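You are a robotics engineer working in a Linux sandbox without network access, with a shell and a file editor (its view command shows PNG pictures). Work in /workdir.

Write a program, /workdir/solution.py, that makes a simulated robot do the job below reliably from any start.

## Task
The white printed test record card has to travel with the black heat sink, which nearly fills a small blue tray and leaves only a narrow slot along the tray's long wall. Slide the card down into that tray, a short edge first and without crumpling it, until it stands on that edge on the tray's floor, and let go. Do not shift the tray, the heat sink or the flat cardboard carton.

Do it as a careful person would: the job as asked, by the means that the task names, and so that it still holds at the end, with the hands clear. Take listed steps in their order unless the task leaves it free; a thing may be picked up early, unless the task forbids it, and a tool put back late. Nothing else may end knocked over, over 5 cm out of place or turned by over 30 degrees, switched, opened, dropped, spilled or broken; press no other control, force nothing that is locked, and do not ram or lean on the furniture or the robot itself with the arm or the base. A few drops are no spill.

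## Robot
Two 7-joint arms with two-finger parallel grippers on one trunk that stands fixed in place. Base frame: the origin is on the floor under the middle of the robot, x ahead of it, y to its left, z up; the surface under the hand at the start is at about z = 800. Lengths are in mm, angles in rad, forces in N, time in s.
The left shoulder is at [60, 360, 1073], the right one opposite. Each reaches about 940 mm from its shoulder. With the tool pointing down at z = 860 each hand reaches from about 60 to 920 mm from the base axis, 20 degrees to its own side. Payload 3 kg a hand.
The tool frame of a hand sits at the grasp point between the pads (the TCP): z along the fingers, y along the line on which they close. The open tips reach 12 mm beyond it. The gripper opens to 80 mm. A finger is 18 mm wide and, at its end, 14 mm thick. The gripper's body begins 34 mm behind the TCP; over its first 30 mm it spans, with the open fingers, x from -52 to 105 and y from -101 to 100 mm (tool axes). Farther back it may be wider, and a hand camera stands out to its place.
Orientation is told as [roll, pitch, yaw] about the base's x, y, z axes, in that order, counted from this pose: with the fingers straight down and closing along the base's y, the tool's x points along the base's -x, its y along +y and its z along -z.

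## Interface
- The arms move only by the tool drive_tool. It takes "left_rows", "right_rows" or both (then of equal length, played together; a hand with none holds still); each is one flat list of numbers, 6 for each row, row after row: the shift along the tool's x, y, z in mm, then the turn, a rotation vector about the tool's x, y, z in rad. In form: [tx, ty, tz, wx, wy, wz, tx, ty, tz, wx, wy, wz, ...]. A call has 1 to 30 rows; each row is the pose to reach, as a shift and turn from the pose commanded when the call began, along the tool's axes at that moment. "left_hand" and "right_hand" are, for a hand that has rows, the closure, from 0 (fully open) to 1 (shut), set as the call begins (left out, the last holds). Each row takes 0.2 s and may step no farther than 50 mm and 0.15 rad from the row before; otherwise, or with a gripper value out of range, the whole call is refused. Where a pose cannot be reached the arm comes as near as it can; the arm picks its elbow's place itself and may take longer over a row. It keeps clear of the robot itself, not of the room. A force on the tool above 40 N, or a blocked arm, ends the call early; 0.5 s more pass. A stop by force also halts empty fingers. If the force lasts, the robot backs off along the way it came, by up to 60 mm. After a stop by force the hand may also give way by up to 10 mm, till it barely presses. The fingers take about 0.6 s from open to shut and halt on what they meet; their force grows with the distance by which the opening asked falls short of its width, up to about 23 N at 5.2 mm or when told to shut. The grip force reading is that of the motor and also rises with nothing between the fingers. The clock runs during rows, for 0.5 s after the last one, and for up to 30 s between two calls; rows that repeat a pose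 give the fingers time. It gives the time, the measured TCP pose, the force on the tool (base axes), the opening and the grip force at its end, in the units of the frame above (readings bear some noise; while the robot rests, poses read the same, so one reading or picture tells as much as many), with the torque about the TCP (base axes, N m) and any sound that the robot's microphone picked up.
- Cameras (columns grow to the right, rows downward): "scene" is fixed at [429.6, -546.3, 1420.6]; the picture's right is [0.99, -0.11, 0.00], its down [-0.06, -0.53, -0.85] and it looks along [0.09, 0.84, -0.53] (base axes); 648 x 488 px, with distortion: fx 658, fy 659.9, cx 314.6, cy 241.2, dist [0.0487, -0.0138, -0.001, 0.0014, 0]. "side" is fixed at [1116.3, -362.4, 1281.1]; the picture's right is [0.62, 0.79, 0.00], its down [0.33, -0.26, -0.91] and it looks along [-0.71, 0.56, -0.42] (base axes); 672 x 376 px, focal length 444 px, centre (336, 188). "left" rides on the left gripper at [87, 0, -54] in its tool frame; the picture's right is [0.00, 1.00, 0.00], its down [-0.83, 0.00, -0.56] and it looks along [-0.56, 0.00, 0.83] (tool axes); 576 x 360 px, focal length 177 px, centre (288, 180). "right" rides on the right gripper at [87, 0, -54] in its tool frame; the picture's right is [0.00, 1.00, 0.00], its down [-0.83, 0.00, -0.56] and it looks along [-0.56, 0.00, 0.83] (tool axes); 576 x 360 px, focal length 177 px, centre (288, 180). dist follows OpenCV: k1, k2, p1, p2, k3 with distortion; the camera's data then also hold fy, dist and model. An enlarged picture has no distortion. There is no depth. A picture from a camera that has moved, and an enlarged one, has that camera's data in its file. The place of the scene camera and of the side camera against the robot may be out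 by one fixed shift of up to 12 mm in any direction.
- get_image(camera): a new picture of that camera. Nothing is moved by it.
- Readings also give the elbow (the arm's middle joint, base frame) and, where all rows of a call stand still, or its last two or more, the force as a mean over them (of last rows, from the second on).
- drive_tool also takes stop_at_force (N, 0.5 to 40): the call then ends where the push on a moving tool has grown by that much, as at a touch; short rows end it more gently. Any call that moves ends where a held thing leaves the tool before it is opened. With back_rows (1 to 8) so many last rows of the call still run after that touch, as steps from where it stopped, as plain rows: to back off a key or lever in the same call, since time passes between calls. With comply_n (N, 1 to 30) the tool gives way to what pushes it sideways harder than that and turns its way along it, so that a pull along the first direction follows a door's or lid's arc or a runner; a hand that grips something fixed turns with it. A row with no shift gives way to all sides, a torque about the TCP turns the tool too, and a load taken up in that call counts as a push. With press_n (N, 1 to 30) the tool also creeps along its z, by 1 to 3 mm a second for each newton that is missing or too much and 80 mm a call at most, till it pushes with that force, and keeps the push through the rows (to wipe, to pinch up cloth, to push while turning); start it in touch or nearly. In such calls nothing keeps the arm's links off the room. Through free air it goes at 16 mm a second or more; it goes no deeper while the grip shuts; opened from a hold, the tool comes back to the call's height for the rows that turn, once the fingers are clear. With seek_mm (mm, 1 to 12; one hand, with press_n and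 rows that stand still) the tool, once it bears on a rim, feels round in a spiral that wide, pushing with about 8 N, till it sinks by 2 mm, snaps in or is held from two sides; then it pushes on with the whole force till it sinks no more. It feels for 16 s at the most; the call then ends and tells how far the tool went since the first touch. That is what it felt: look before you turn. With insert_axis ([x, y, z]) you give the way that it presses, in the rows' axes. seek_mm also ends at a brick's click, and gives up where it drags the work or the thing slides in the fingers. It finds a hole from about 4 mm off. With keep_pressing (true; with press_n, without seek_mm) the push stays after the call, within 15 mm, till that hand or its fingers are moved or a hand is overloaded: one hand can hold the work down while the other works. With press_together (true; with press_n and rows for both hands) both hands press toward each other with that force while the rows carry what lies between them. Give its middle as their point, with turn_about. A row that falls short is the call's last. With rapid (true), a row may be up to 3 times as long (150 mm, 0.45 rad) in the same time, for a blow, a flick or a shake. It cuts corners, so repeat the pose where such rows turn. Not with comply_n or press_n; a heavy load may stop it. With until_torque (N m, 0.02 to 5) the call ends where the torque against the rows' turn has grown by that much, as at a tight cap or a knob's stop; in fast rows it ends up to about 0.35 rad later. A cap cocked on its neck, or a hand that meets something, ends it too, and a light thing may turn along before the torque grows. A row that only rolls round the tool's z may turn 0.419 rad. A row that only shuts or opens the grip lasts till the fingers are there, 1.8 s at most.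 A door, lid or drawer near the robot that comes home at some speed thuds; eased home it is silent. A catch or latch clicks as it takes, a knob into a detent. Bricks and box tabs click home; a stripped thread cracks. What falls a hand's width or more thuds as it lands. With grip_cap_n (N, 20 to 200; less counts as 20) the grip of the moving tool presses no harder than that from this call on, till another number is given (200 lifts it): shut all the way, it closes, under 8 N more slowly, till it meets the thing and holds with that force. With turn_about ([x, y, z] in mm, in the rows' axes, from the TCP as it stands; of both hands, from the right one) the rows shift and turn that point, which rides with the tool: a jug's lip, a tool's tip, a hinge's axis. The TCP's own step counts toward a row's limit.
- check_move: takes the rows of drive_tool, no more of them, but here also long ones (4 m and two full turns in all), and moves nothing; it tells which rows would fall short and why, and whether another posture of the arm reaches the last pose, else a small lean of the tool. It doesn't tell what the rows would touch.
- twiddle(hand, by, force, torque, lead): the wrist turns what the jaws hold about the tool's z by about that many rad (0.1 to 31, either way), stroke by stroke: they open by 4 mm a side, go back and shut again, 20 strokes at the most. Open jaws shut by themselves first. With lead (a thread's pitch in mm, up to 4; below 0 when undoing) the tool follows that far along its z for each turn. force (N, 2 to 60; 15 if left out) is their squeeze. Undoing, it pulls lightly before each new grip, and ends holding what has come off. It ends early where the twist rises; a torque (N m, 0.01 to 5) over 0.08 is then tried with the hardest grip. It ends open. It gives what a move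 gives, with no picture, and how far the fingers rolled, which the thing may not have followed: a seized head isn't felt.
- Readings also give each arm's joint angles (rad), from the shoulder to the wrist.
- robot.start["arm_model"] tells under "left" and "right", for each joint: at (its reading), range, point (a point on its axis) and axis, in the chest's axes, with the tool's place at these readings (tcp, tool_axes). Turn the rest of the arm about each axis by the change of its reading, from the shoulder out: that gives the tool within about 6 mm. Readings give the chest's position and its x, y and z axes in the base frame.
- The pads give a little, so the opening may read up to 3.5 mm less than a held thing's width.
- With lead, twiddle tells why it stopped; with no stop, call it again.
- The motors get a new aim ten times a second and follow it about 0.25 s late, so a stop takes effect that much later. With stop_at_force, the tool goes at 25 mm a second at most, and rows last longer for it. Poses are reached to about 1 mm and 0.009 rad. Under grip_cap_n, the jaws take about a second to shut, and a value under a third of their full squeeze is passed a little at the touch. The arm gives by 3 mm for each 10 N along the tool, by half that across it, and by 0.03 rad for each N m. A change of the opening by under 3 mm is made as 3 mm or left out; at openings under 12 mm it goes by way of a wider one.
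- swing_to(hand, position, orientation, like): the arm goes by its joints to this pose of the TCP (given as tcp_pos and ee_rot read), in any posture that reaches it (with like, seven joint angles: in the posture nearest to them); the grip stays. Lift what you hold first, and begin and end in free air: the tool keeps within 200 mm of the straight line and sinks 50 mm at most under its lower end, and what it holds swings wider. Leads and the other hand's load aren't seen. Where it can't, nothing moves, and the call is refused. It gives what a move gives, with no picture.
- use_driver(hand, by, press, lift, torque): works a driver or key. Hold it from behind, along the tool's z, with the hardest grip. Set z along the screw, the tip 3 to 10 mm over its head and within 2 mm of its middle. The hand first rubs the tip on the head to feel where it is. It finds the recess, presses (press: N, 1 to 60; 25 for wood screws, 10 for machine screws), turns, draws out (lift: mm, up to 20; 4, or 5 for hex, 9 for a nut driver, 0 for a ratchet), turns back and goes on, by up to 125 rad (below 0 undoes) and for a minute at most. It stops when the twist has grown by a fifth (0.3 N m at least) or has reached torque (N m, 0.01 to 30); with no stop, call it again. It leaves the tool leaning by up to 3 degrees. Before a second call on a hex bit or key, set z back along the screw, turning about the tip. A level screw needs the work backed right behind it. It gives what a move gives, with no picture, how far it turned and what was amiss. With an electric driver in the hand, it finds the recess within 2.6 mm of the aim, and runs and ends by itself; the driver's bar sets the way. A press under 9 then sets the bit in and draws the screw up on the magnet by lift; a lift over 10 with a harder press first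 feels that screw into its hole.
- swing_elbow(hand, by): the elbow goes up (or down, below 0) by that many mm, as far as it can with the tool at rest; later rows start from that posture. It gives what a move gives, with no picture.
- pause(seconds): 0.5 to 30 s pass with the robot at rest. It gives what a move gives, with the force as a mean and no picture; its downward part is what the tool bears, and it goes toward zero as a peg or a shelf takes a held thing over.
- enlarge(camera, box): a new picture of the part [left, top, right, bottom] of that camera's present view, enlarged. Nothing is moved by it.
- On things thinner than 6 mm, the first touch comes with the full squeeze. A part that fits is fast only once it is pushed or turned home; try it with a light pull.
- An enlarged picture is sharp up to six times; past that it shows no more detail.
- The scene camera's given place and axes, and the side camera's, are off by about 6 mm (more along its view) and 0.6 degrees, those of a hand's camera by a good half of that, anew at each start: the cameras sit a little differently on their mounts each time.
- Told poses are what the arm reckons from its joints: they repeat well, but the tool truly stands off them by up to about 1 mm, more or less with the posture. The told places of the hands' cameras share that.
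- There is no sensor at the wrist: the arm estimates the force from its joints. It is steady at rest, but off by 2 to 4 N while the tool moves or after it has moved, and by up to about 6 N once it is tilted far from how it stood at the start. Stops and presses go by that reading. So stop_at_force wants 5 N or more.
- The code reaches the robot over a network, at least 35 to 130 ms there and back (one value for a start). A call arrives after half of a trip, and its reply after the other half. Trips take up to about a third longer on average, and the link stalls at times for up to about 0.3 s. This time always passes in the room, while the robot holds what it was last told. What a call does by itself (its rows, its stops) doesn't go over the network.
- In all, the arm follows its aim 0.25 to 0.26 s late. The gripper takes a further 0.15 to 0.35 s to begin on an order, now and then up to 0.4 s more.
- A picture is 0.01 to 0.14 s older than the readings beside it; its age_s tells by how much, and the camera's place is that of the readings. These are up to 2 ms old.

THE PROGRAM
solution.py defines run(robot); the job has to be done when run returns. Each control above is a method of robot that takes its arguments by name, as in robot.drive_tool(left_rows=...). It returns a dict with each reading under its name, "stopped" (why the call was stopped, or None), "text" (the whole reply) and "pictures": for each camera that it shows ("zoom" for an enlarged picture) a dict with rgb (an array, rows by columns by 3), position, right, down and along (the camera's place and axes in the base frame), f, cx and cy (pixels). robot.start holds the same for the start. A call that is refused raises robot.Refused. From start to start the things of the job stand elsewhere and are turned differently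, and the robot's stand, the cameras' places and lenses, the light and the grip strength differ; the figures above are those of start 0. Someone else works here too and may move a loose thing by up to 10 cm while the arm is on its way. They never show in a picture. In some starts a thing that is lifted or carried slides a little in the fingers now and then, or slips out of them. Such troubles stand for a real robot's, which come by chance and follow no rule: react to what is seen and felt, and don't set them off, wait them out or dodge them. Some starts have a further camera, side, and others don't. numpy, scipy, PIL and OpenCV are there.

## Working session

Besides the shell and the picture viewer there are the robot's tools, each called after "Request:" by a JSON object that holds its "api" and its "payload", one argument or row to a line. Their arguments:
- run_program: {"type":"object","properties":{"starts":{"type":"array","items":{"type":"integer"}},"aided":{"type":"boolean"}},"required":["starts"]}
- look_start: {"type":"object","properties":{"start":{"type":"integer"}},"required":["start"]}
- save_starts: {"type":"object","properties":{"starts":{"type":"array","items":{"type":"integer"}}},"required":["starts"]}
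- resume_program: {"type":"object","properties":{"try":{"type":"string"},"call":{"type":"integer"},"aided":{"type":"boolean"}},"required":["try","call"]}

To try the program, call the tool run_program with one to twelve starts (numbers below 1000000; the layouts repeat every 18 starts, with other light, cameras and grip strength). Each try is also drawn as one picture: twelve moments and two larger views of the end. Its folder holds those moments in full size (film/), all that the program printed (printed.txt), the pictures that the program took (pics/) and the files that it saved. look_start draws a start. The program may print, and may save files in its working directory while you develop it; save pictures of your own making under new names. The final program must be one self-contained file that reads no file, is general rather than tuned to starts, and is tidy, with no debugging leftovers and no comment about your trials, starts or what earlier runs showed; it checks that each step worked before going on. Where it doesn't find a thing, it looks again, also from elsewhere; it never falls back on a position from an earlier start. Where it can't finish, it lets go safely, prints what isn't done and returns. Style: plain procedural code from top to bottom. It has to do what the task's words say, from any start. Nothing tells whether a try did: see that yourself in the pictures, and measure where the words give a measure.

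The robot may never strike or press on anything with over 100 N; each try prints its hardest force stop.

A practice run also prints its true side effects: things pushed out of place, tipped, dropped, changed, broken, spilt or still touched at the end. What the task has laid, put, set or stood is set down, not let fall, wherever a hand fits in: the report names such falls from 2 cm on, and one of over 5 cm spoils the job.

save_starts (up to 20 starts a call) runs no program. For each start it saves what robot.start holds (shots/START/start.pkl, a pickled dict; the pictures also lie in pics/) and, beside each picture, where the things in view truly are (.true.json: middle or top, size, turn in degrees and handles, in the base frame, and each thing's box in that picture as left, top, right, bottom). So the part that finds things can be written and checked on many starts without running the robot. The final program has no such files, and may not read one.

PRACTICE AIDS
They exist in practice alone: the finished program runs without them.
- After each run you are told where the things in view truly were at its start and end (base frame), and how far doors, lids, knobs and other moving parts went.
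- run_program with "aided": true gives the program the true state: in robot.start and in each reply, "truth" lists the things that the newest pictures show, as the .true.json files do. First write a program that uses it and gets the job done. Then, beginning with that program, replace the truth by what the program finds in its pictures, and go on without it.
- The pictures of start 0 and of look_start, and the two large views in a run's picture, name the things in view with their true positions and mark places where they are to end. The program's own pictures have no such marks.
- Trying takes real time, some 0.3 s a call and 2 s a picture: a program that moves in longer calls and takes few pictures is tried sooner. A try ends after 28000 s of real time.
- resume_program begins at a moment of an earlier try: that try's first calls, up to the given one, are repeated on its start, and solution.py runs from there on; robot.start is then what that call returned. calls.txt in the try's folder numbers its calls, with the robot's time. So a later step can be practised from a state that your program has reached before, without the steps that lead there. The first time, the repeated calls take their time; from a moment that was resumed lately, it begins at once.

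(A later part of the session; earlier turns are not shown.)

```bash
cd /workdir && wc -l src/*.py && cat build.sh && cat src/a_head.py src/b_pic.py
```

```text
   93 src/a_head.py
  183 src/b_pic.py
  179 src/c_find.py
  116 src/d_move.py
   56 src/e0_survey.py
  182 src/e_drag.py
   67 src/f_grasp.py
  152 src/g_insert.py
   20 src/h_run.py
   66 src/z_dev.py
 1114 total
#!/bin/bash
cd /workdir
F="src/a_head.py src/b_pic.py src/c_find.py src/d_move.py src/e0_survey.py src/e_drag.py src/f_grasp.py src/g_insert.py src/h_run.py"
if [ "$1" = dev ]; then cat $F src/z_dev.py > solution.py; else cat $F | python3 -c "import sys; print(sys.stdin.read().rstrip())" > solution.py; fi
python3 -m py_compile solution.py
"""Stand the test record card in the slot between the heat sink and the wall of its tray.

The card cannot be pinched off the bare bench. It is dragged under the fingertips until a short
edge juts over the bench's front edge, taken there by its faces, stood upright and lowered into
the slot, while the left hand's camera measures card and tray in one picture.

Lengths are in mm, angles in rad. A pose is [x, y, z, roll, pitch, yaw] in the base frame.
A place on a level surface is [x, y, angle of the long side].
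"""
import cv2
import numpy as np
from scipy.optimize import least_squares
from scipy.spatial import cKDTree
from scipy.spatial.transform import Rotation

# The things: length and width, and heights over the bench.
CARD = np.array([148.0, 105.0])
TRAY = np.array([142.0, 98.0])
TRAY_INSIDE = np.array([122.0, 78.0])
SINK = np.array([80.0, 60.0])
CARTON = np.array([200.0, 90.0])
RIM_HEIGHT, SINK_HEIGHT, FLOOR_HEIGHT = 112.0, 108.0, 62.0
BENCH_Z = 800.0

# The robot.
SHOULDER = {"left": np.array([60.0, 360.0, 1073.0]), "right": np.array([60.0, -360.0, 1073.0])}
PARKED = {"left": np.array([400.0, 430, 1130, 0, 0, 0]), "right": np.array([500.0, -300, 1130, 0, 0, 0])}
FREE_YAW = {"left": -0.785, "right": 0.785}  # the middle of the wrist's range, from the arm's heading
FINGERS_DOWN = np.diag([-1.0, 1.0, -1.0])
HAND_CAMERA = np.array([87.0, 0.0, -54.0])
DEPTH_DOUBT = 24.0  # the most that a hand camera misjudges a height by
FINGERTIP = 12.7
TRAVEL_Z = BENCH_Z + 190

# The method.
DRAG_FORCE = 17.0
OVERHANG = 47.0  # of the card's short edge over the bench's edge
GRIP_DEPTH = 18.0  # from that edge to the TCP

readings = {}  # the robot's newest readings


class Unfinished(Exception):
    """A step that cannot be done; its text tells which."""


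class Dropped(Exception):
    """The card has slipped out of the fingers."""


# ---------------------------------------------------------------- geometry

def heading(angle):
    """The level unit vector, or vectors, at that angle from the base's x."""
    return np.stack([np.cos(angle), np.sin(angle)], axis=-1)


def wrap(angle, period=2 * np.pi):
    return (angle + period / 2) % period - period / 2


def turned(points, angle):
    """Level points or vectors, turned about the vertical."""
    return points[..., :1] * heading(angle) + points[..., 1:] * heading(angle + np.pi / 2)


def box_distance(points, place, size):
    """How far level points lie outside a rectangle; below zero inside it."""
    excess = np.abs(turned(points - place[..., :2], -place[..., 2])) - size / 2
    return np.linalg.norm(np.maximum(excess, 0), axis=-1) + np.minimum(excess.max(axis=-1), 0)


def level_frame(place, z):
    """Origin and axes (as columns) of a level plane through a place."""
    return np.array([place[0], place[1], z]), Rotation.from_euler("z", place[2]).as_matrix()


def tool_axes(pose):
    return Rotation.from_euler("xyz", pose[..., 3:]).as_matrix() @ FINGERS_DOWN


def outline(size, spacing, inset=0.0):
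    """Points round a centred rectangle, and the inward normal at each."""
    points, normals = [], []
    for normal in np.array([[1.0, 0], [0, 1], [-1, 0], [0, -1]]):
        side = normal[::-1]
        half = abs(side @ size) / 2 - inset
        for s in np.linspace(-half, half, int(2 * half / spacing) + 2):
            points.append(-normal * size / 2 + s * side)
            normals.append(normal)
    return np.array(points), np.array(normals)


# ---------------------------------------------------------------- pictures

def project(picture, points):
    """Pixel places of base-frame points; points behind the camera land outside the picture."""
    rays = points - picture["position"]
    depth = np.maximum(rays @ picture["along"], 1e-3)
    x = np.clip(rays @ picture["right"] / depth, -9, 9)
    y = np.clip(rays @ picture["down"] / depth, -9, 9)
    if picture.get("dist") is not None:
        k1, k2, p1, p2, k3 = picture["dist"]
        r2 = np.minimum(x * x + y * y, 1.5)
        gain = 1 + r2 * (k1 + r2 * (k2 + r2 * k3))
        x, y = (x * gain + 2 * p1 * x * y + p2 * (r2 + 2 * x * x),
                y * gain + p1 * (r2 + 2 * y * y) + 2 * p2 * x * y)
    pixels = np.stack([picture["cx"] + picture["f"] * x,
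                       picture["cy"] + picture.get("fy", picture["f"]) * y], axis=-1) - 0.5
    pixels[depth <= 1e-3] = -1e4
    return pixels


def with_free_view(picture, camera):
    """The picture with a mask, "free", of the pixels that the camera's own hand does not cover."""
    free = np.ones(picture["rgb"].shape[:2], np.uint8)
    if camera in SHOULDER:
        axes = tool_axes(np.r_[0, 0, 0, readings[camera + "_ee_rot"]])
        half_gap = readings[camera + "_finger_gap"] / 2
        parts = [[(x, y, z) for x in (-50, 26) for y in (-130, 130) for z in (-31, -60)]]
        for side in (-1, 1):
            for rings in ([(15, -4, 17), (-14, -4, 21)], [(-10, 0, 21), (-40, 3, 35)]):
                parts.append([(x, side * (half_gap + y), z)
                              for z, *ys in rings for y in ys for x in (-13, 14)])
        for part in parts:
            pixels = project(picture, readings[camera + "_tcp_pos"] + np.array(part, float) @ axes.T)
            cv2.fillConvexPoly(free, cv2.convexHull(pixels.astype(np.int32)), 0)
    return dict(picture, free=free)


def sample(picture, frame, points):
    """The colours seen at a 2-D array of points of a plane, and which of them are in free view."""
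    origin, axes = frame
    pixels = project(picture, origin + points @ axes[:, :2].T).astype(np.float32)
    colours = cv2.remap(picture["rgb"].astype(np.float32), pixels, None, cv2.INTER_LINEAR,
                        borderMode=cv2.BORDER_REPLICATE)
    return colours, cv2.remap(picture["free"], pixels, None, cv2.INTER_NEAREST) > 0


def grid(half_x, half_y, step):
    xs, ys = (step * np.arange(-int(half / step), int(half / step) + 1) for half in (half_x, half_y))
    return np.stack(np.meshgrid(xs, ys), axis=-1)


def whiteness(colours):
    return colours.min(axis=-1)


def blueness(colours):
    return colours[..., 2] - colours[..., :2].max(axis=-1)


def bright_blue(colours):
    return colours[..., 2] - 0.6 * colours[..., :2].max(axis=-1)


def greyness(colours):
    return 2 * whiteness(colours) - colours[..., 2]


def shrink(mask, pixels):
    return cv2.erode(mask.astype(np.uint8), np.ones((2 * pixels + 1,) * 2, np.uint8)) > 0


def gradients(image, sigma):
    smooth = cv2.GaussianBlur(image, (0, 0), sigma)
    return np.stack(np.gradient(smooth)[::-1], axis=-1)


def stencil(points, angle, step):
    """A correlation kernel that averages a map over these points, turned by the angle."""
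    half = int(np.linalg.norm(points, axis=-1).max() / step) + 1
    cells = np.rint(turned(points, angle) / step).astype(int) + half
    kernel = np.zeros((2 * half + 1,) * 2, np.float32)
    np.add.at(kernel, (cells[:, 1], cells[:, 0]), 1 / len(points))
    return kernel


def average_over(image, points, angle, step):
    return cv2.filter2D(image.astype(np.float32), -1, stencil(points, angle, step),
                        borderType=cv2.BORDER_CONSTANT)


def take_picture(robot, camera):
    return with_free_view(robot.get_image(camera=camera)["pictures"][camera], camera)


def close_up(robot, camera, view, points):
    """A new picture, enlarged to the part of the camera's unchanged view that holds these points."""
    pixels = np.clip(project(view, points), 0, view["rgb"].shape[1::-1])
    box = [int(edge) for edge in (*pixels.min(axis=0), *pixels.max(axis=0))]
    if min(box[2] - box[0], box[3] - box[1]) < 20:
        return take_picture(robot, camera)
    return with_free_view(robot.enlarge(camera=camera, box=box)["pictures"]["zoom"], camera)


def moved_frame(frame, shift, angle):
    origin, axes = frame
    return origin + axes @ shift, axes @ Rotation.from_euler("z", angle).as_matrix()


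def match_edges(picture, frame, points, normals, feature, reach, angles):
    """The frame, shifted within `reach` and turned by one of the angles, in which most of a flat
    outline lies on edges at which the feature rises along its normals."""
    step = 1.5
    half = np.linalg.norm(points, axis=1).max() + reach
    plane = grid(half, half, step)
    colours, free = sample(picture, frame, plane)
    slope = gradients(feature(colours), 1.0) * shrink(free, 2)[..., None]
    best = -np.inf, frame
    for angle in angles:
        score = 0
        for turn in np.arange(4) * np.pi / 2:
            side = points[normals @ heading(turn) > 0.5]
            if len(side):
                rise = np.tanh(np.maximum(slope @ heading(angle + turn), 0) / 8)
                score = score + len(side) * average_over(rise, side, angle, step)
        score[np.abs(plane).max(axis=-1) > reach] = 0
        cell = np.unravel_index(score.argmax(), score.shape)
        if score[cell] > best[0]:
            best = score[cell], moved_frame(frame, np.r_[plane[cell], 0], angle)
    return best[1]


def fit_edges(picture, frame, points, normals, feature, ranges, free_depth=False):
    """Shift and turn a flat outline in its plane till it lies on the picture's edges.

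    The feature rises along the normals; `ranges` are the search widths of the passes. With
    free_depth the plane may shift along its normal too. Gives the new frame and which points have
    found their edge.
    """
    for reach in ranges:
        offsets = np.arange(-reach - 3, reach + 3.1, 0.25)
        tangents = turned(normals, np.pi / 2)
        strips = [sample(picture, frame, (points + s * tangents)[:, None] + offsets[:, None] * normals[:, None])
                  for s in (-1.5, -0.5, 0.5, 1.5)]
        profiles = np.mean([feature(colours) for colours, _ in strips], axis=0)
        seen = np.all([free[:, len(offsets) // 2 - 12:len(offsets) // 2 + 13] for _, free in strips], axis=(0, 2))
        rise = np.gradient(cv2.GaussianBlur(profiles, (15, 1), 2.0), 0.25, axis=1)
        rise *= np.all([free for _, free in strips], axis=0)
        peak = (rise * np.exp(-0.5 * (offsets / reach) ** 2))[:, 12:-12].argmax(axis=1) + 12
        window = peak[:, None] + np.arange(-6, 7)
        near = np.take_along_axis(rise, window, axis=1)
        weight = np.maximum(near - 0.5 * near.max(axis=1, keepdims=True), 0) + 1e-9
        shift = (weight * offsets[window]).sum(axis=1) / weight.sum(axis=1)
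        found = seen & (near.max(axis=1) > 2.5)
        if found.sum() < 10:
            return frame, np.zeros_like(found)
        origin, axes = frame
        eye = (picture["position"] - origin) @ axes
        hits = points + shift[:, None] * normals

        def misfit(change):
            on_plane = hits + (eye[:2] - hits) * change[3] / eye[2]
            return np.sum((turned(on_plane - change[:2], -change[2] / 100) - points) * normals, axis=1)

        stiffness = np.array([0.02, 0.02, 0.02, 0.05 if free_depth else 100])
        change = np.zeros(4)
        for scale in (reach / 2, 0.6):
            change = least_squares(lambda c: np.r_[misfit(c)[found], stiffness * c], change,
                                   loss="cauchy", f_scale=scale).x
        frame = moved_frame(frame, change[[0, 1, 3]], change[2] / 100)
    return frame, found & (np.abs(misfit(change)) < 1.2)


def side_support(normals, found):
    """For a rectangle's four sides, the share of each that has found its edge."""
    sides = [normals @ heading(k * np.pi / 2) > 0.5 for k in range(4)]
    return np.array([found[side].sum() / max(side.sum(), 1) for side in sides])


def frame_place(frame):
    origin, axes = frame
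    return np.array([origin[0], origin[1], np.arctan2(axes[1, 0], axes[0, 0])])
```

```bash
cd /workdir && cat src/d_move.py src/e0_survey.py
```

```text
# ---------------------------------------------------------------- moving the arms

def middle_yaw(hand, position):
    """The yaw at which the wrist is in the middle of its range, with the tool at that position."""
    offset = position[..., :2] - SHOULDER[hand][:2]
    return np.arctan2(offset[..., 1], offset[..., 0]) + FREE_YAW[hand]


def unwound(hand, pose):
    """The pose with its yaw counted within the wrist's range."""
    middle = middle_yaw(hand, pose)
    return np.r_[pose[:5], middle + wrap(pose[5] - middle)]


def hand_pose(hand):
    return unwound(hand, np.r_[readings[hand + "_tcp_pos"], readings[hand + "_ee_rot"]])


def wrist(hand, poses):
    """At these poses: the middle of the wrist, the fingers' direction and the wrist's axis, which points
    to the arm's right."""
    fingers = tool_axes(poses.reshape(-1, 6))[:, :, 2].reshape(poses.shape[:-1] + (3,))
    flange = poses[..., :3] - 207 * fingers
    axis = np.cross(fingers, flange - SHOULDER[hand])
    axis /= np.linalg.norm(axis, axis=-1, keepdims=True)
    return flange - 88 * np.cross(axis, fingers), fingers, axis


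def stretch(hand, poses):
    return np.linalg.norm(wrist(hand, poses)[0] - SHOULDER[hand], axis=-1)


def in_reach(hand, poses, longest=703):
    """Whether the arm reaches these poses without stretching, folding or rolling to its ends."""
    length = stretch(hand, poses)
    return (length > 280) & (length < longest) & (np.abs(poses[..., 5] - middle_yaw(hand, poses)) < 2.6)


def in_steps(poses, step, turn):
    """The poses after the first, with enough between them that none is over `step` or `turn` from the last."""
    steps = []
    for a, b in zip(poses, poses[1:]):
        count = int(max(np.linalg.norm(b[:3] - a[:3]) / step, np.abs(b[3:] - a[3:]).sum() / turn)) + 1
        steps += list(np.linspace(a, b, count + 1)[1:])
    return steps


def kept_in_reach(hand, waypoints):
    """A way through free air from where the hand is, drawn toward the shoulder where it would stretch the arm."""
    way = in_steps([hand_pose(hand)] + list(waypoints), 40, 0.12)
    for index, pose in enumerate(way[:-1]):
        back = SHOULDER[hand][:2] - pose[:2]
        options = pose + np.arange(0, 200, 5)[:, None] * np.r_[back / np.linalg.norm(back), 0, 0, 0, 0]
        way[index] = options[in_reach(hand, options).argmax()]
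    return way


def drive(robot, hand, waypoints, step=45.0, turn=0.13, gap=None, rest=0, **options):
    """Move a hand through poses, by at most `step` and `turn` a row. Gives why it stopped, or None."""
    poses = in_steps([hand_pose(hand)] + list(waypoints), step, turn)
    poses = np.array(poses + poses[-1:] * rest)
    if gap is not None:
        options[hand + "_hand"] = 1 - gap / 80
    begin = hand_pose(hand)
    for part in np.array_split(poses, (len(poses) + 29) // 30):
        axes = tool_axes(begin)
        rows = np.c_[(part[:, :3] - begin[:3]) @ axes, Rotation.from_matrix(axes.T @ tool_axes(part)).as_rotvec()]
        readings.update(robot.drive_tool(**{hand + "_rows": rows.ravel().tolist()}, **options))
        if readings["stopped"]:
            return readings["stopped"]
        begin = part[-1]
    return None


def has_arrived(hand, pose, within=4.0):
    now = hand_pose(hand)
    angle = Rotation.from_matrix(tool_axes(now).T @ tool_axes(pose)).magnitude()
    return np.linalg.norm(now[:3] - pose[:3]) < within and angle < within / 100


def raised(pose, by):
    return pose + [0, 0, by, 0, 0, 0]


def travel(robot, hand, pose, gap=None):
    """Take an empty hand to a pose by a way over everything on the bench. Tells whether it got there."""
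    now = hand_pose(hand)
    way = [raised(end, TRAVEL_Z - end[2]) for end in (now, pose) if end[2] < TRAVEL_Z - 20]
    for _ in range(2):
        drive(robot, hand, kept_in_reach(hand, way + [pose]), gap=gap)
        if readings["stopped"] or has_arrived(hand, pose):
            break
        way = []
    return has_arrived(hand, pose)


def viewing_pose(hand, eye, target):
    """The pose that puts the hand's camera at `eye`, with the target clear above the fingers."""
    sight = target - eye
    pitch = 0.42 - np.arctan2(np.hypot(*sight[:2]), -sight[2])
    pose = np.array([0, 0, 0, 0, pitch, np.arctan2(sight[1], sight[0])])
    pose[:3] = eye - tool_axes(pose) @ HAND_CAMERA
    return unwound(hand, pose)


def overhead_pose(hand, target, facing, height):
    """A pose that looks down on the target, drawn toward the shoulder as far as the reach demands."""
    back = SHOULDER[hand][:2] - target[:2]
    for retreat in range(0, 500, 20):
        eye = target[:2] - 0.35 * height * heading(facing) + retreat * back / np.linalg.norm(back)
        pose = viewing_pose(hand, np.r_[eye, target[2] + height], target)
        if in_reach(hand, pose):
            break
    return pose


# ---------------------------------------------------------------- looking round

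def best_spot(spot, pictures, centre, reach):
    """The best place that `spot` finds in the pictures, or None; it stops at a clear match."""
    best = 0.5, None
    for picture in pictures:
        best = max(best, spot(picture, centre, reach), key=lambda match: match[0])
        if best[0] > 0.8:
            break
    return best[1]


def survey(robot):
    """The bench and the rough places of tray and card, from the first pictures or from new viewpoints."""
    pictures = {camera: with_free_view(picture, camera) for camera, picture in robot.start["pictures"].items()}
    ahead = np.array([700.0, 50.0])
    bench = tray = card = None
    for yaw in (0.0, 0.7, -0.7, None):
        in_order = [pictures[camera] for camera in ("left", "scene", "right", "side") if camera in pictures]
        bench = bench or spot_bench([pictures[hand] for hand in SHOULDER])
        tray = best_spot(spot_tray, in_order, ahead, 550) if tray is None else tray
        card = best_spot(spot_card, in_order, ahead, 550) if card is None else card
        if yaw is None or (bench and tray is not None and card is not None):
            break
        for hand, side in (("left", 250), ("right", -200)):
            travel(robot, hand, np.array([520, side, 1130, 0, -0.15, yaw]))
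        pictures = {camera: take_picture(robot, camera) for camera in pictures}
    if not bench or tray is None:
        raise Unfinished("the bench and the tray are not to be seen")
    return bench, tray, from_bench(bench, [250, 150]) if card is None else card[:2]


def rim_corners(tray, margin):
    corners = tray[:2] + turned(outline(TRAY + 2 * margin, 500)[0], tray[2])
    return np.c_[corners, np.full(len(corners), BENCH_Z + RIM_HEIGHT)]


def measure_tray(robot, bench, guess):
    """The tray's place, turned so that its y runs from the slot to the heat sink, and the y of
    the heat sink's face at the slot. The left hand looks from above."""
    for turn, height in ((0, 200), (0, 240), (-np.pi / 2, 220), (np.pi / 4, 260)):
        target = np.r_[guess[:2], BENCH_Z + RIM_HEIGHT]
        travel(robot, "left", overhead_pose("left", target, bench["edge"][2] + turn, height), 80)
        view = take_picture(robot, "left")
        place = best_spot(spot_tray, [view], guess[:2], 300)
        if place is None:
            continue
        guess = place
        picture = close_up(robot, "left", view, rim_corners(guess, 25))
        rim = fit_tray(picture, guess)
        aside = None if rim is None else fit_sink(picture, rim)
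        if aside is not None:
            return frame_place(rim) + [0, 0, np.pi * (aside < 0)], abs(aside) - SINK[1] / 2
    raise Unfinished("the slot beside the heat sink is not to be seen")
```

```bash
cd /workdir && cat src/e_drag.py
```

```text
# ---------------------------------------------------------------- dragging the card to the edge

def card_on_bench(bench, card):
    """The card's middle along and inward of the front edge, and its turn from square to that edge."""
    return np.r_[on_bench(bench, card[:2]), wrap(card[2] - bench["edge"][2] - np.pi / 2, np.pi)]


def grasp_stretch(bench, tray):
    """The stretch of the front edge at which the right hand has room to take the card from the side."""
    carton_end = on_bench(bench, tray[:2] + turned(outline(CARTON, 500)[0], tray[2]))[:, 0].max()
    low = min(max(carton_end + 125, 190), bench["right"] - 75)
    return low, min(max(low + 40, 320), bench["right"] - 75)


def ready_to_grasp(bench, tray, card):
    along, inward, askew = card_on_bench(bench, card)
    low, high = grasp_stretch(bench, tray)
    return low - 15 < along < high + 30 and abs(CARD[0] / 2 - inward - OVERHANG - 2) < 8 and abs(askew) < 0.12


def plan_route(bench, tray, card, clutter):
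    """Places for the card, closely spaced: it goes by a corner to a free spot, turns square to
    the edge there, and goes out over the edge. The route is short and keeps clear of other things."""
    along, inward, askew = card_on_bench(bench, card)
    low, high = grasp_stretch(bench, tray)
    out = CARD[0] / 2 - OVERHANG
    keys = []
    for goal in np.linspace(low, high, 4):
        spot = [goal, out + 45 * abs(np.sin(askew))]
        for corner in [np.array(spot)] + list(grid(250, 150, 50).reshape(-1, 2) + [goal, 220]):
            keys.append([[along, inward, askew], [*corner, askew], [*spot, askew], [*spot, 0], [goal, out, 0]])
    keys = np.array(keys)
    lengths = np.linalg.norm(np.diff(keys, axis=1) * [1, 1, 100], axis=-1)
    keys = np.concatenate([from_bench(bench, keys[..., :2]), keys[..., 2:] + card[2] - askew], axis=-1)
    places = np.linspace(keys[:, :-1], keys[:, 1:], 9, axis=2)[:, :, 1:]
    rim = places[..., None, :2] + turned(outline(CARD, 25)[0], places[..., None, 2])
    crowding = 3 * np.maximum(25 - box_distance(rim, tray, CARTON).min(axis=-1), 0)
    crowding += 0.3 * np.maximum(125 - box_distance(places[..., :2], tray, CARTON), 0)
    if len(clutter):
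        crowding += 2 * np.maximum(15 - box_distance(clutter, places[..., None, :], CARD).min(axis=-1), 0)
    best = np.sum(lengths * (1 + crowding.mean(axis=-1) / 10), axis=1).argmin()
    legs = [np.linspace(a, b, int(length / 12) + 2)[1:] for a, b, length in zip(keys[best], keys[best, 1:], lengths[best]) if length > 0.5]
    return np.concatenate([card[None]] + legs)


def pressing_poses(route, holds):
    """Tool poses, by hold and place on the route. A hold is where the fingertips press, in the
    card's axes, the tool's yaw from the card's and its pitch."""
    pitch = holds[:, None, 3]
    yaw = route[:, 2] + holds[:, None, 2]
    forward = FINGERTIP * np.sin(pitch) - 8 * np.sign(pitch) * np.cos(pitch)
    position = route[:, :2] + turned(holds[:, None, :2], route[:, 2]) + forward[..., None] * heading(yaw)
    z = BENCH_Z + FINGERTIP * np.cos(pitch) + 8 * np.abs(np.sin(pitch))
    return np.stack(np.broadcast_arrays(position[..., 0], position[..., 1], z, 0, pitch, yaw), axis=-1)


def room_for_arm(hand, poses, tray, tall):
    """By how much the gripper's body and the wrist stay clear of what stands on the bench."""
    body = outline(np.array([157.0, 202.0]), 35)[0] - [26.5, 0]
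    hull = poses[..., None, :2] + turned(body, poses[..., None, 5])
    room = box_distance(hull, tray, CARTON).min(axis=-1)
    if len(tall):
        room = np.minimum(room, cKDTree(tall).query(hull, distance_upper_bound=60)[0].min(axis=-1))
    middle, fingers, axis = wrist(hand, poses)
    motor = middle + 85 * axis
    forearm = motor + 0.15 * (SHOULDER[hand] + [0, 0, 200] - motor)
    for ball in (poses[..., :3] - 130 * fingers, poses[..., :3] - 207 * fingers, middle, motor, forearm):
        beside = np.maximum(box_distance(ball[..., :2], tray, TRAY), 0)
        above = ball[..., 2] - BENCH_Z
        room = np.minimum(room, np.minimum(np.hypot(beside, np.maximum(above - RIM_HEIGHT, 0)), above) - 60)
    return room


def plan_drag(bench, tray, route, tall, shunned):
    """The hand, finger gap and hold that take the card farthest along the route, and over how many of
    its places. Tool yaws near the shunned ones are a last resort."""
    yaws = route[0, 2] % (np.pi / 12) + np.arange(-15, 17) * np.pi / 12
    holds = np.array([[a, b, yaw - route[0, 2], pitch] for a in (-62, -50, -35, -18, 0, 18, 35, 50, 62)
                      for b in (-41, -32, -18, 0, 18, 32, 41) for yaw in yaws for pitch in (0, 0.25, 0.48, 0.6)])
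    turn = np.abs(route[:, 2] - route[0, 2])
    best = -np.inf, None
    for hand, gap in ((hand, gap) for hand in ("right", "left") for gap in (78.0, 62.0, 0.0)):
        tips = holds[:, None, :2] + (gap / 2 + 7) * np.array([[-1], [1]]) * heading(holds[:, None, 2] + np.pi / 2)
        on_card = -box_distance(tips, np.zeros(3), CARD).max(axis=1)
        usable = (on_card > 9) & in_reach(hand, pressing_poses(route[:1], holds), 712)[:, 0]
        if not usable.any():
            continue
        poses = pressing_poses(route, holds[usable])
        tips = route[:, None, :2] + turned(tips[usable, None], route[:, None, 2])
        room, length = room_for_arm(hand, poses, tray, tall), stretch(hand, poses)
        good = in_reach(hand, poses, 712) & (room > 12) & (bench_margin(bench, tips).min(axis=-1) > 16)
        good &= (turn < 0.02) | ((gap > 0) & (poses[..., 4] < 0.3))
        good &= (poses[..., 4] == 0) | (length > 590)
        count = np.cumprod(good, axis=1).sum(axis=1)
        least_room = np.minimum.accumulate(room, axis=1)[np.arange(len(count)), count - 1]
        merit = count / 2 + 4 * (gap > 70) * turn[count - 1] - 2 * (gap == 0) - 3 * (hand == "left")
        merit += np.minimum(on_card[usable], 18) / 3 + np.minimum(least_room, 40) / 12
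        merit -= np.interp(holds[usable, 3], [0, 0.25, 0.48, 0.6], [0, 1.5, 4, 14])
        merit -= np.maximum(length[:, 0] - 698, 0) / 2 + 0.2 * np.abs(poses[:, 0, 5] - hand_pose(hand)[5])
        for yaw in shunned:
            merit -= 30 * (np.abs(wrap(poses[:, 0, 5] - yaw)) < 0.7)
        merit[count < 2] = -np.inf
        if merit.max() > best[0]:
            best = merit.max(), (hand, gap, holds[usable][merit.argmax()], count[merit.argmax()])
    if best[1] is None:
        raise Unfinished("no hand can press on the card where it lies")
    return best[1]


def still_at(robot, hand, card, sides):
    """The card's place as that hand's camera has it from so many of its sides, or None where it has moved."""
    seen = fit_lying_card(take_picture(robot, hand), card, sides)
    if seen is None or np.linalg.norm(seen[:2] - card[:2]) > 18 or abs(wrap(seen[2] - card[2])) > 0.08:
        return None
    return np.r_[seen[:2], card[2] + wrap(seen[2] - card[2])]


def touch_card(robot, hand, card, pose):
    """Lower the fingertips on to the card. Tells whether they rest on it, at the bench's height."""
    if still_at(robot, hand, card, 2) is None:
        return False
    drive(robot, hand, [raised(pose, 8)], step=12)
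    touched = drive(robot, hand, [raised(pose, -12)], step=4, stop_at_force=6)
    return bool(touched) and abs(hand_pose(hand)[2] - pose[2]) < 5 and still_at(robot, hand, card, 1) is not None


def drag_card(robot, bench, tray, card, picture, shunned):
    """One stroke of the fingertips along the card's route. Gives where the card should be after it.
    The yaw of a stroke that fails joins the shunned ones."""
    clutter, tall = find_clutter(picture, bench, tray, card)
    route = plan_route(bench, tray, card, clutter)
    hand, gap, hold, count = plan_drag(bench, tray, route, tall, shunned)
    poses = pressing_poses(route[:count], hold[None])[0]
    if hand == "left":
        travel(robot, "right", PARKED["right"])
    pressing = travel(robot, hand, raised(poses[0], 30), gap) and touch_card(robot, hand, card, poses[0])
    if pressing:
        poses[:, 2] = hand_pose(hand)[2]
        press = dict(press_n=DRAG_FORCE, insert_axis=(-tool_axes(poses[0])[2]).tolist())
        drive(robot, hand, [poses[0]], rest=3, **press)
        pressing = not drive(robot, hand, poses[1:], step=14, turn=0.07, **press)
    if not pressing:
        shunned.append(poses[0, 5])
    drive(robot, hand, [raised(hand_pose(hand), 35)], step=15)
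    if hand == "left":
        travel(robot, hand, PARKED[hand])
    return route[count - 1] if pressing else card


def look_for_card(robot, bench, guess):
    """The card's place and the picture that shows it: near the guess at first, then anywhere."""
    for facing in bench["edge"][2] + np.array([0, np.pi / 2, np.pi]):
        for _ in range(2):
            travel(robot, "right", overhead_pose("right", np.r_[guess[:2], BENCH_Z], facing, 250), 80)
            picture = take_picture(robot, "right")
            score, place = spot_card(picture, guess[:2], 260)
            card = fit_lying_card(picture, place) if score > 0.3 else None
            if card is not None:
                return card, picture
            pictures = [picture, take_picture(robot, "scene"), take_picture(robot, "left")]
            place = best_spot(spot_card, pictures, from_bench(bench, [100, 250]), 600)
            if place is None:
                break
            guess = place
    raise Unfinished("the card is not to be seen on the bench")


def bring_card_to_edge(robot, bench, tray, guess):
    """Drag the card till a short edge juts over the front edge. Gives the trued bench and the card's place."""
    card, shunned = None, []
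    for _ in range(12):
        before = card
        card, picture = look_for_card(robot, bench, guess)
        bench = refine_edge(picture, bench, np.clip(card_on_bench(bench, card)[0], *grasp_stretch(bench, tray)))
        if ready_to_grasp(bench, tray, card):
            return bench, card
        if before is not None and np.linalg.norm(card[:2] - before[:2]) > 20:
            shunned.clear()
        guess = drag_card(robot, bench, tray, card, picture, shunned)
    raise Unfinished("the card does not follow the fingers to the bench's edge")
```

```bash
cd /workdir && cat runs/011_start101/log.txt | cut -c1-260 | head -80
```

```text
true tray 260.9 483.0 885.0
    bench ('364.9 -45.25', np.float64(-399.0), np.float64(499.0))
  drive e0.4/0.008 l t=7.1 uvz 276.4 482.3 1050.7 [ 0.     0.084 -0.798] F [0.7, 0.3, -0.4] gap 80.1 q [0.32, -0.01, 0.11, 2.12, -0.03, 1.11, -0.35] el 1390 
    [get_image left] true card uvz 700 438 800 yaw 137 tilt 0 z [800.0, 800.0]
    [enlarge left] true card uvz 700 438 800 yaw 137 tilt 0 z [800.0, 800.0]
    tray 263.8 481.5 910.7 yaw -45.14
    sink 7.507815456187982
  drive e2.8/0.009 l t=10.8 uvz -21.6 584.1 1130.1 [0.002 0.002 0.009] F [-1.3, 0.1, -3.2] gap 80.1 q [-0.03, -0.69, -0.14, 2.55, -0.09, 1.28, -0.1] el 1369 
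  drive e1.1/0.002 r t=13.8 uvz 691.7 446.3 992.4 [-0.002  0.044 -0.616] F [-0.6, -0.2, -0.9] gap 80.1 q [0.2, 0.86, 0.08, 0.96, -0.02, 1.35, 0.87] el 1216 
    [get_image right] true card uvz 700 438 800 yaw 137 tilt 0 z [800.0, 800.0]
    lying card uv 703.5 438.4 yaw -43.3
    edge v 365.8 ang -45.13 
    clutter 10 0 [(601, 671), (593, 678), (615, 671), (608, 678), (601, 685), (629, 671), (622, 678), (615, 685), (636, 678), (629, 685)]
    drag right 78.0 [18.    0.    0.79  0.  ] 24 25 tall 0
  drive e1.4/0.004 r t=18.5 uvz 721.6 440.2 843.4 [ 0.    -0.004  0.028] F [-1.9, -0.7, -1.0] gap 80.1 q [0.13, 1.04, 0.13, 1.04, -0.13, 1.06, 0.23] el 1163 
    [get_image right] true card uvz 700 438 800 yaw 137 tilt 0 z [800.0, 800.0]
    lying card uv 703.0 440.4 yaw -43.3
  drive e0.8/0.004 r t=19.6 uvz 720.9 438.8 820.2 [ 0.    -0.004  0.028] F [-1.0, 0.3, -1.4] gap 80.1 q [0.13, 1.07, 0.12, 1.04, -0.13, 1.03, 0.23] el 1153 
  drive e12.0/0.007 r t=21.1 uvz 720.9 438.9 812.7 [-0.003  0.005  0.037] F [0.3, 0.7, 0.9] gap 80.1 q [0.14, 1.09, 0.12, 1.02, -0.13, 1.04, 0.22] el 1146 stopped in row 4 (right hand): the force on the tool changed by as much as was asked; the commanded pose 
    [get_image right] true card uvz 700 438 800 yaw 137 tilt 0 z [800.0, 800.0]
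    lying card uv 704.5 440.0 yaw -43.2
  drive e1.9/0.009 r t=22.6 uvz 722.4 440.5 812.3 [ 0.    -0.009  0.028] F [-6.4, -0.3, 16.7] gap 79.8 q [0.14, 1.09, 0.12, 1.02, -0.13, 1.02, 0.23] el 1145 
  drive e30.0/0.016 r t=30.9 uvz 621.1 452.1 812.4 [ 1.000e-03 -4.000e-03  1.552e+00] F [-0.4, 0.4, 0.4] gap 80.1 q [0.05, 0.97, 0.39, 1.32, -0.4, 0.93, -1.03] el 1189 stopped in row 17 (right hand): the force on the tool passed its limit at 40 N (the readings
  drive e0.6/0.002 r t=32.1 uvz 621.0 452.0 846.8 [ 1.000e-03 -4.000e-03  1.554e+00] F [-1.4, 0.4, -2.9] gap 80.1 q [0.04, 0.91, 0.41, 1.34, -0.38, 0.97, -1.03] el 1207 
  drive e0.6/0.005 r t=37.9 uvz 698.4 438.5 989.5 [ 0.002  0.085 -0.793] F [-0.5, 1.7, -1.7] gap 80.1 q [0.18, 0.86, 0.07, 0.97, 0.02, 1.36, 1.01] el 1217 
    [get_image right] true card uvz 620 438 800 yaw -137 tilt 0 z [800.0, 800.0]
    lying card uv 623.6 437.0 yaw 42.5
    edge v 365.0 ang -45.16 
    clutter 9 0 [(601, 671), (593, 678), (615, 671), (608, 678), (601, 685), (629, 671), (622, 678), (636, 678), (629, 685)]
    drag right 62.0 [18.    0.   -0.79  0.  ] 7 7 tall 0
  drive e1.4/0.005 r t=41.8 uvz 623.6 454.2 841.8 [-0.005 -0.002 -0.038] F [0.7, -0.1, -0.2] gap 61.9 q [0.2, 0.89, 0.17, 1.32, -0.17, 0.94, 0.45] el 1209 
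    [get_image right] true card uvz 620 438 800 yaw -137 tilt 0 z [800.0, 800.0]
    lying card uv 623.2 439.2 yaw 42.4
  drive e1.1/0.005 r t=43.0 uvz 625.4 455.0 820.8 [ 0.002  0.005 -0.047] F [0.0, 0.8, 1.3] gap 61.9 q [0.2, 0.93, 0.17, 1.3, -0.17, 0.93, 0.46] el 1195 
  drive e11.8/0.002 r t=44.7 uvz 624.7 455.2 812.5 [ 0.    -0.002 -0.045] F [0.4, 2.0, 0.0] gap 61.9 q [0.21, 0.94, 0.17, 1.31, -0.17, 0.91, 0.46] el 1192 stopped in row 6 (right hand): the force on the tool changed by as much as was asked; the commanded pose 
    [get_image right] true card uvz 620 438 800 yaw -137 tilt 0 z [800.0, 800.0]
    lying card uv 623.2 441.1 yaw 42.7
  drive e1.2/0.007 r t=46.3 uvz 624.9 456.0 812.3 [ 0.    -0.007 -0.045] F [-2.9, -0.6, 15.9] gap 61.9 q [0.21, 0.95, 0.16, 1.3, -0.17, 0.9, 0.46] el 1191 
  drive e3.8/0.007 r t=48.1 uvz 619.0 413.8 812.3 [ 0.001 -0.007  0.   ] F [4.0, 4.5, 14.7] gap 61.9 q [0.16, 0.82, 0.18, 1.55, -0.18, 0.78, 0.41] el 1230 
  drive e12.4/0.012 r t=49.4 uvz 619.1 409.3 835.7 [0.002 0.005 0.   ] F [-0.2, 1.3, -0.5] gap 61.9 q [0.15, 0.77, 0.18, 1.57, -0.17, 0.83, 0.4] el 1245 
  drive e0.8/0.002 r t=52.4 uvz 615.1 392.1 989.1 [ 0.002  0.085 -0.789] F [0.3, 0.9, 0.0] gap 80.1 q [0.2, 0.51, 0.1, 1.56, 0.03, 1.11, 1.06] el 1309 
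    [get_image right] true card uvz 615 396 800 yaw -135 tilt 0 z [800.0, 800.0]
    lying card uv 618.0 395.7 yaw 44.8
    edge v 364.4 ang -45.21 
  drive e0.4/0.005 l t=57.7 uvz 122.0 593.8 1096.8 [ 0.002 -0.804 -1.578] F [-2.4, 3.7, 0.8] gap 80.1 q [0.97, -0.55, -1.08, 2.38, 0.37, 1.11, -1.79] el 1363 
    [get_image left] true card uvz 615 396 800 yaw -135 tilt 0 z [800.0, 800.0]
    [enlarge left] true card uvz 615 396 800 yaw -135 tilt 0 z [800.0, 800.0]
    tray 259.0 483.5 915.4 yaw -45.13
  drive e0.7/0.001 r t=61.6 uvz 617.4 284.2 890.4 [ 1.571  0.    -0.79 ] F [-1.1, 1.3, -7.7] gap 39.9 q [-0.43, 0.52, 0.4, 2.33, 2.23, 1.22, -1.44] el 1308 
    [get_image right] true card uvz 615 396 800 yaw -135 tilt 0 z [800.0, 800.0]
    lying card uv 617.7 398.0 yaw 44.6
  drive e0.8/0.002 r t=63.2 uvz 618.0 285.8 799.8 [ 1.571  0.002 -0.79 ] F [0.8, 1.5, -6.7] gap 39.9 q [-0.39, 0.79, 0.33, 2.2, 2.19, 1.27, -1.56] el 1240 
  drive e0.7/0.005 r t=66.0 uvz 616.8 341.0 799.9 [ 1.566 -0.005 -0.789] F [0.3, -0.2, -6.5] gap 39.9 q [-0.31, 0.84, 0.36, 2.06, 2.26, 1.19, -1.55] el 1225 
  drive e0.6/0.002 r t=67.9 uvz 618.1 340.9 800.1 [ 1.569  0.002 -0.789] F [-0.4, 0.5, -6.2] gap 0.0 q [-0.31, 0.85, 0.36, 2.06, 2.25, 1.19, -1.54] el 1225 
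  drive e1.1/0.003 r t=69.1 uvz 618.1 340.3 824.2 [ 1.574  0.    -0.79 ] F [-0.8, 1.5, -8.5] gap 0.0 q [-0.32, 0.78, 0.38, 2.1, 2.26, 1.18, -1.52] el 1243 
  drive e2.0/0.003 r t=78.4 uvz 262.8 451.7 1069.9 [-0.003 -0.002 -0.79 ] F [-1.8, -0.1, 1.1] gap 0.0 q [0.94, 0.37, -0.12, 1.58, 0.04, 1.21, 1.6] el 1339 
    [enlarge left] true card uvz 260 452 1015 yaw -7 tilt 90 z [941.0, 1089.0]
    tray 259.4 483.3 915.5 yaw -45.10
    upright 258.9 450.4 1016.8 rot 0.2 lean 0.2 support 0.95
  drive e1.0/0.005 r t=80.3 uvz 264.2 452.0 1056.4 [-0.002  0.007 -0.791] F [-1.0, 0.6, 0.5] gap 0.0 q [0.94, 0.37, -0.12, 1.6, 0.05, 1.17, 1.59] el 1337 
    [enlarge left] true card uvz 260 453 1001 yaw -47 tilt 90 z [927.0, 1076.0]
    tray 259.3 483.4 915.4 yaw -45.11
    upright 259.5 451.2 1003.3 rot -0.2 lean 0.1 support 0.93
  drive e0.7/0.005 r t=83.3 uvz 263.1 452.6 1017.6 [ 0.005  0.004 -0.782] F [-0.6, 1.0, -0.7] gap 0.0 q [0.98, 0.4, -0.16, 1.66, 0.08, 1.08, 1.57] el 1332 
    [enlarge left] true card uvz 260 453 963 yaw -84 tilt 90 z [888.0, 1037.0]
    upright 258.8 452.1 965.0 rot 0.0 lean -0.3 support 0.89
  drive e1.3/0.006 r t=85.2 uvz 264.5 463.6 998.6 [-0.047 -0.002 -0.787] F [-0.3, 0.5, -0.6] gap 0.0 q [0.96, 0.49, -0.16, 1.57, 0.08, 1.14, 1.57] el 1314 
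    [enlarge left] true card uvz 262 461 944 yaw 41 tilt 93 z [869.0, 1018.0]
    upright 260.1 460.5 946.3 rot 0.3 lean 2.7 support 0.91
  drive e0.7/0.004 r t=86.5 uvz 264.1 462.1 993.3 [-0.043  0.007 -0.787] F [-0.3, 1.6, -1.2] gap 0.0 q [0.96, 0.48, -0.16, 1.59, 0.09, 1.12, 1.57] el 1314 
    [enlarge left] true card uvz 260 460 938 yaw 29 tilt 92 z [864.0, 1013.0]
    upright 259.2 459.1 940.5 rot -0.4 lean 2.5 support 0.91
OUTCOME down
  drive e0.1/0.000 r t=88.8 uvz 264.0 462.2 993.3 [-0.043  0.007 -0.787] F [-0.2, 1.5, -1.0] gap 11.9 q [0.96, 0.48, -0.16, 1.59, 0.09, 1.12, 1.57] el 1314 
  drive e0.6/0.000 r t=90.4 uvz 263.6 468.2 993.5 [-0.043  0.007 -0.787] F [0.3, 0.1, 1.6] gap 11.9 q [0.96, 0.51, -0.16, 1.56, 0.09, 1.13, 1.57] el 1310 
  drive e0.9/0.000 r t=91.8 uvz 264.8 467.8 993.7 [-0.043  0.007 -0.787] F [-0.7, 0.5, 2.1] gap 16.1 q [0.96, 0.5, -0.16, 1.56, 0.09, 1.13, 1.57] el 1310 
  drive e1.0/0.000 r t=93.7 uvz 263.3 468.4 992.7 [-0.043  0.007 -0.787] F [-1.3, 0.7, -0.1] gap 22.0 q [0.96, 0.51, -0.16, 1.56, 0.09, 1.13, 1.57] el 1310 
  drive e0.7/0.000 r t=95.1 uvz 264.5 468.2 993.9 [-0.043  0.007 -0.787] F [-1.4, 1.5, -0.9] gap 50.0 q [0.96, 0.5, -0.16, 1.56, 0.09, 1.13, 1.57] el 1310 
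  drive e0.4/0.000 r t=96.5 uvz 264.0 468.0 1047.9 [-0.043  0.007 -0.787] F [-1.4, -0.1, 0.9] gap 50.0 q [0.96, 0.46, -0.16, 1.48, 0.08, 1.25, 1.57] el 1319 
    [enlarge left] true card uvz 259 462 936 yaw 45 tilt 94 z [862.0, 1010.0]
```

```bash
cd /workdir && ls runs/011_start101; cut -c1-420 runs/011_start101/calls.txt | head -24; grep -n "40 N" runs/011_start101/log.txt | cut -c1-900
```

```text
calls.txt
film
film.png
log.txt
pics
printed.txt
solution.py
1 7.1 s drive_tool
2 7.2 s get_image
3 7.5 s enlarge
4 10.8 s drive_tool
5 13.8 s drive_tool
6 13.9 s get_image
7 18.5 s drive_tool
8 18.6 s get_image
9 19.6 s drive_tool
10 21.1 s drive_tool
11 21.2 s get_image
12 22.6 s drive_tool
13 26.9 s drive_tool
14 30.9 s drive_tool
15 32.1 s drive_tool
16 37.9 s drive_tool
17 38.0 s get_image
18 41.8 s drive_tool
19 41.9 s get_image
20 43.0 s drive_tool
21 44.7 s drive_tool
22 44.9 s get_image
23 46.3 s drive_tool
24 48.1 s drive_tool
23:  drive e30.0/0.016 r t=30.9 uvz 621.1 452.1 812.4 [ 1.000e-03 -4.000e-03  1.552e+00] F [-0.4, 0.4, 0.4] gap 80.1 q [0.05, 0.97, 0.39, 1.32, -0.4, 0.93, -1.03] el 1189 stopped in row 17 (right hand): the force on the tool passed its limit at 40 N (the readings are from after the stop); the commanded pose is now the measured one
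```

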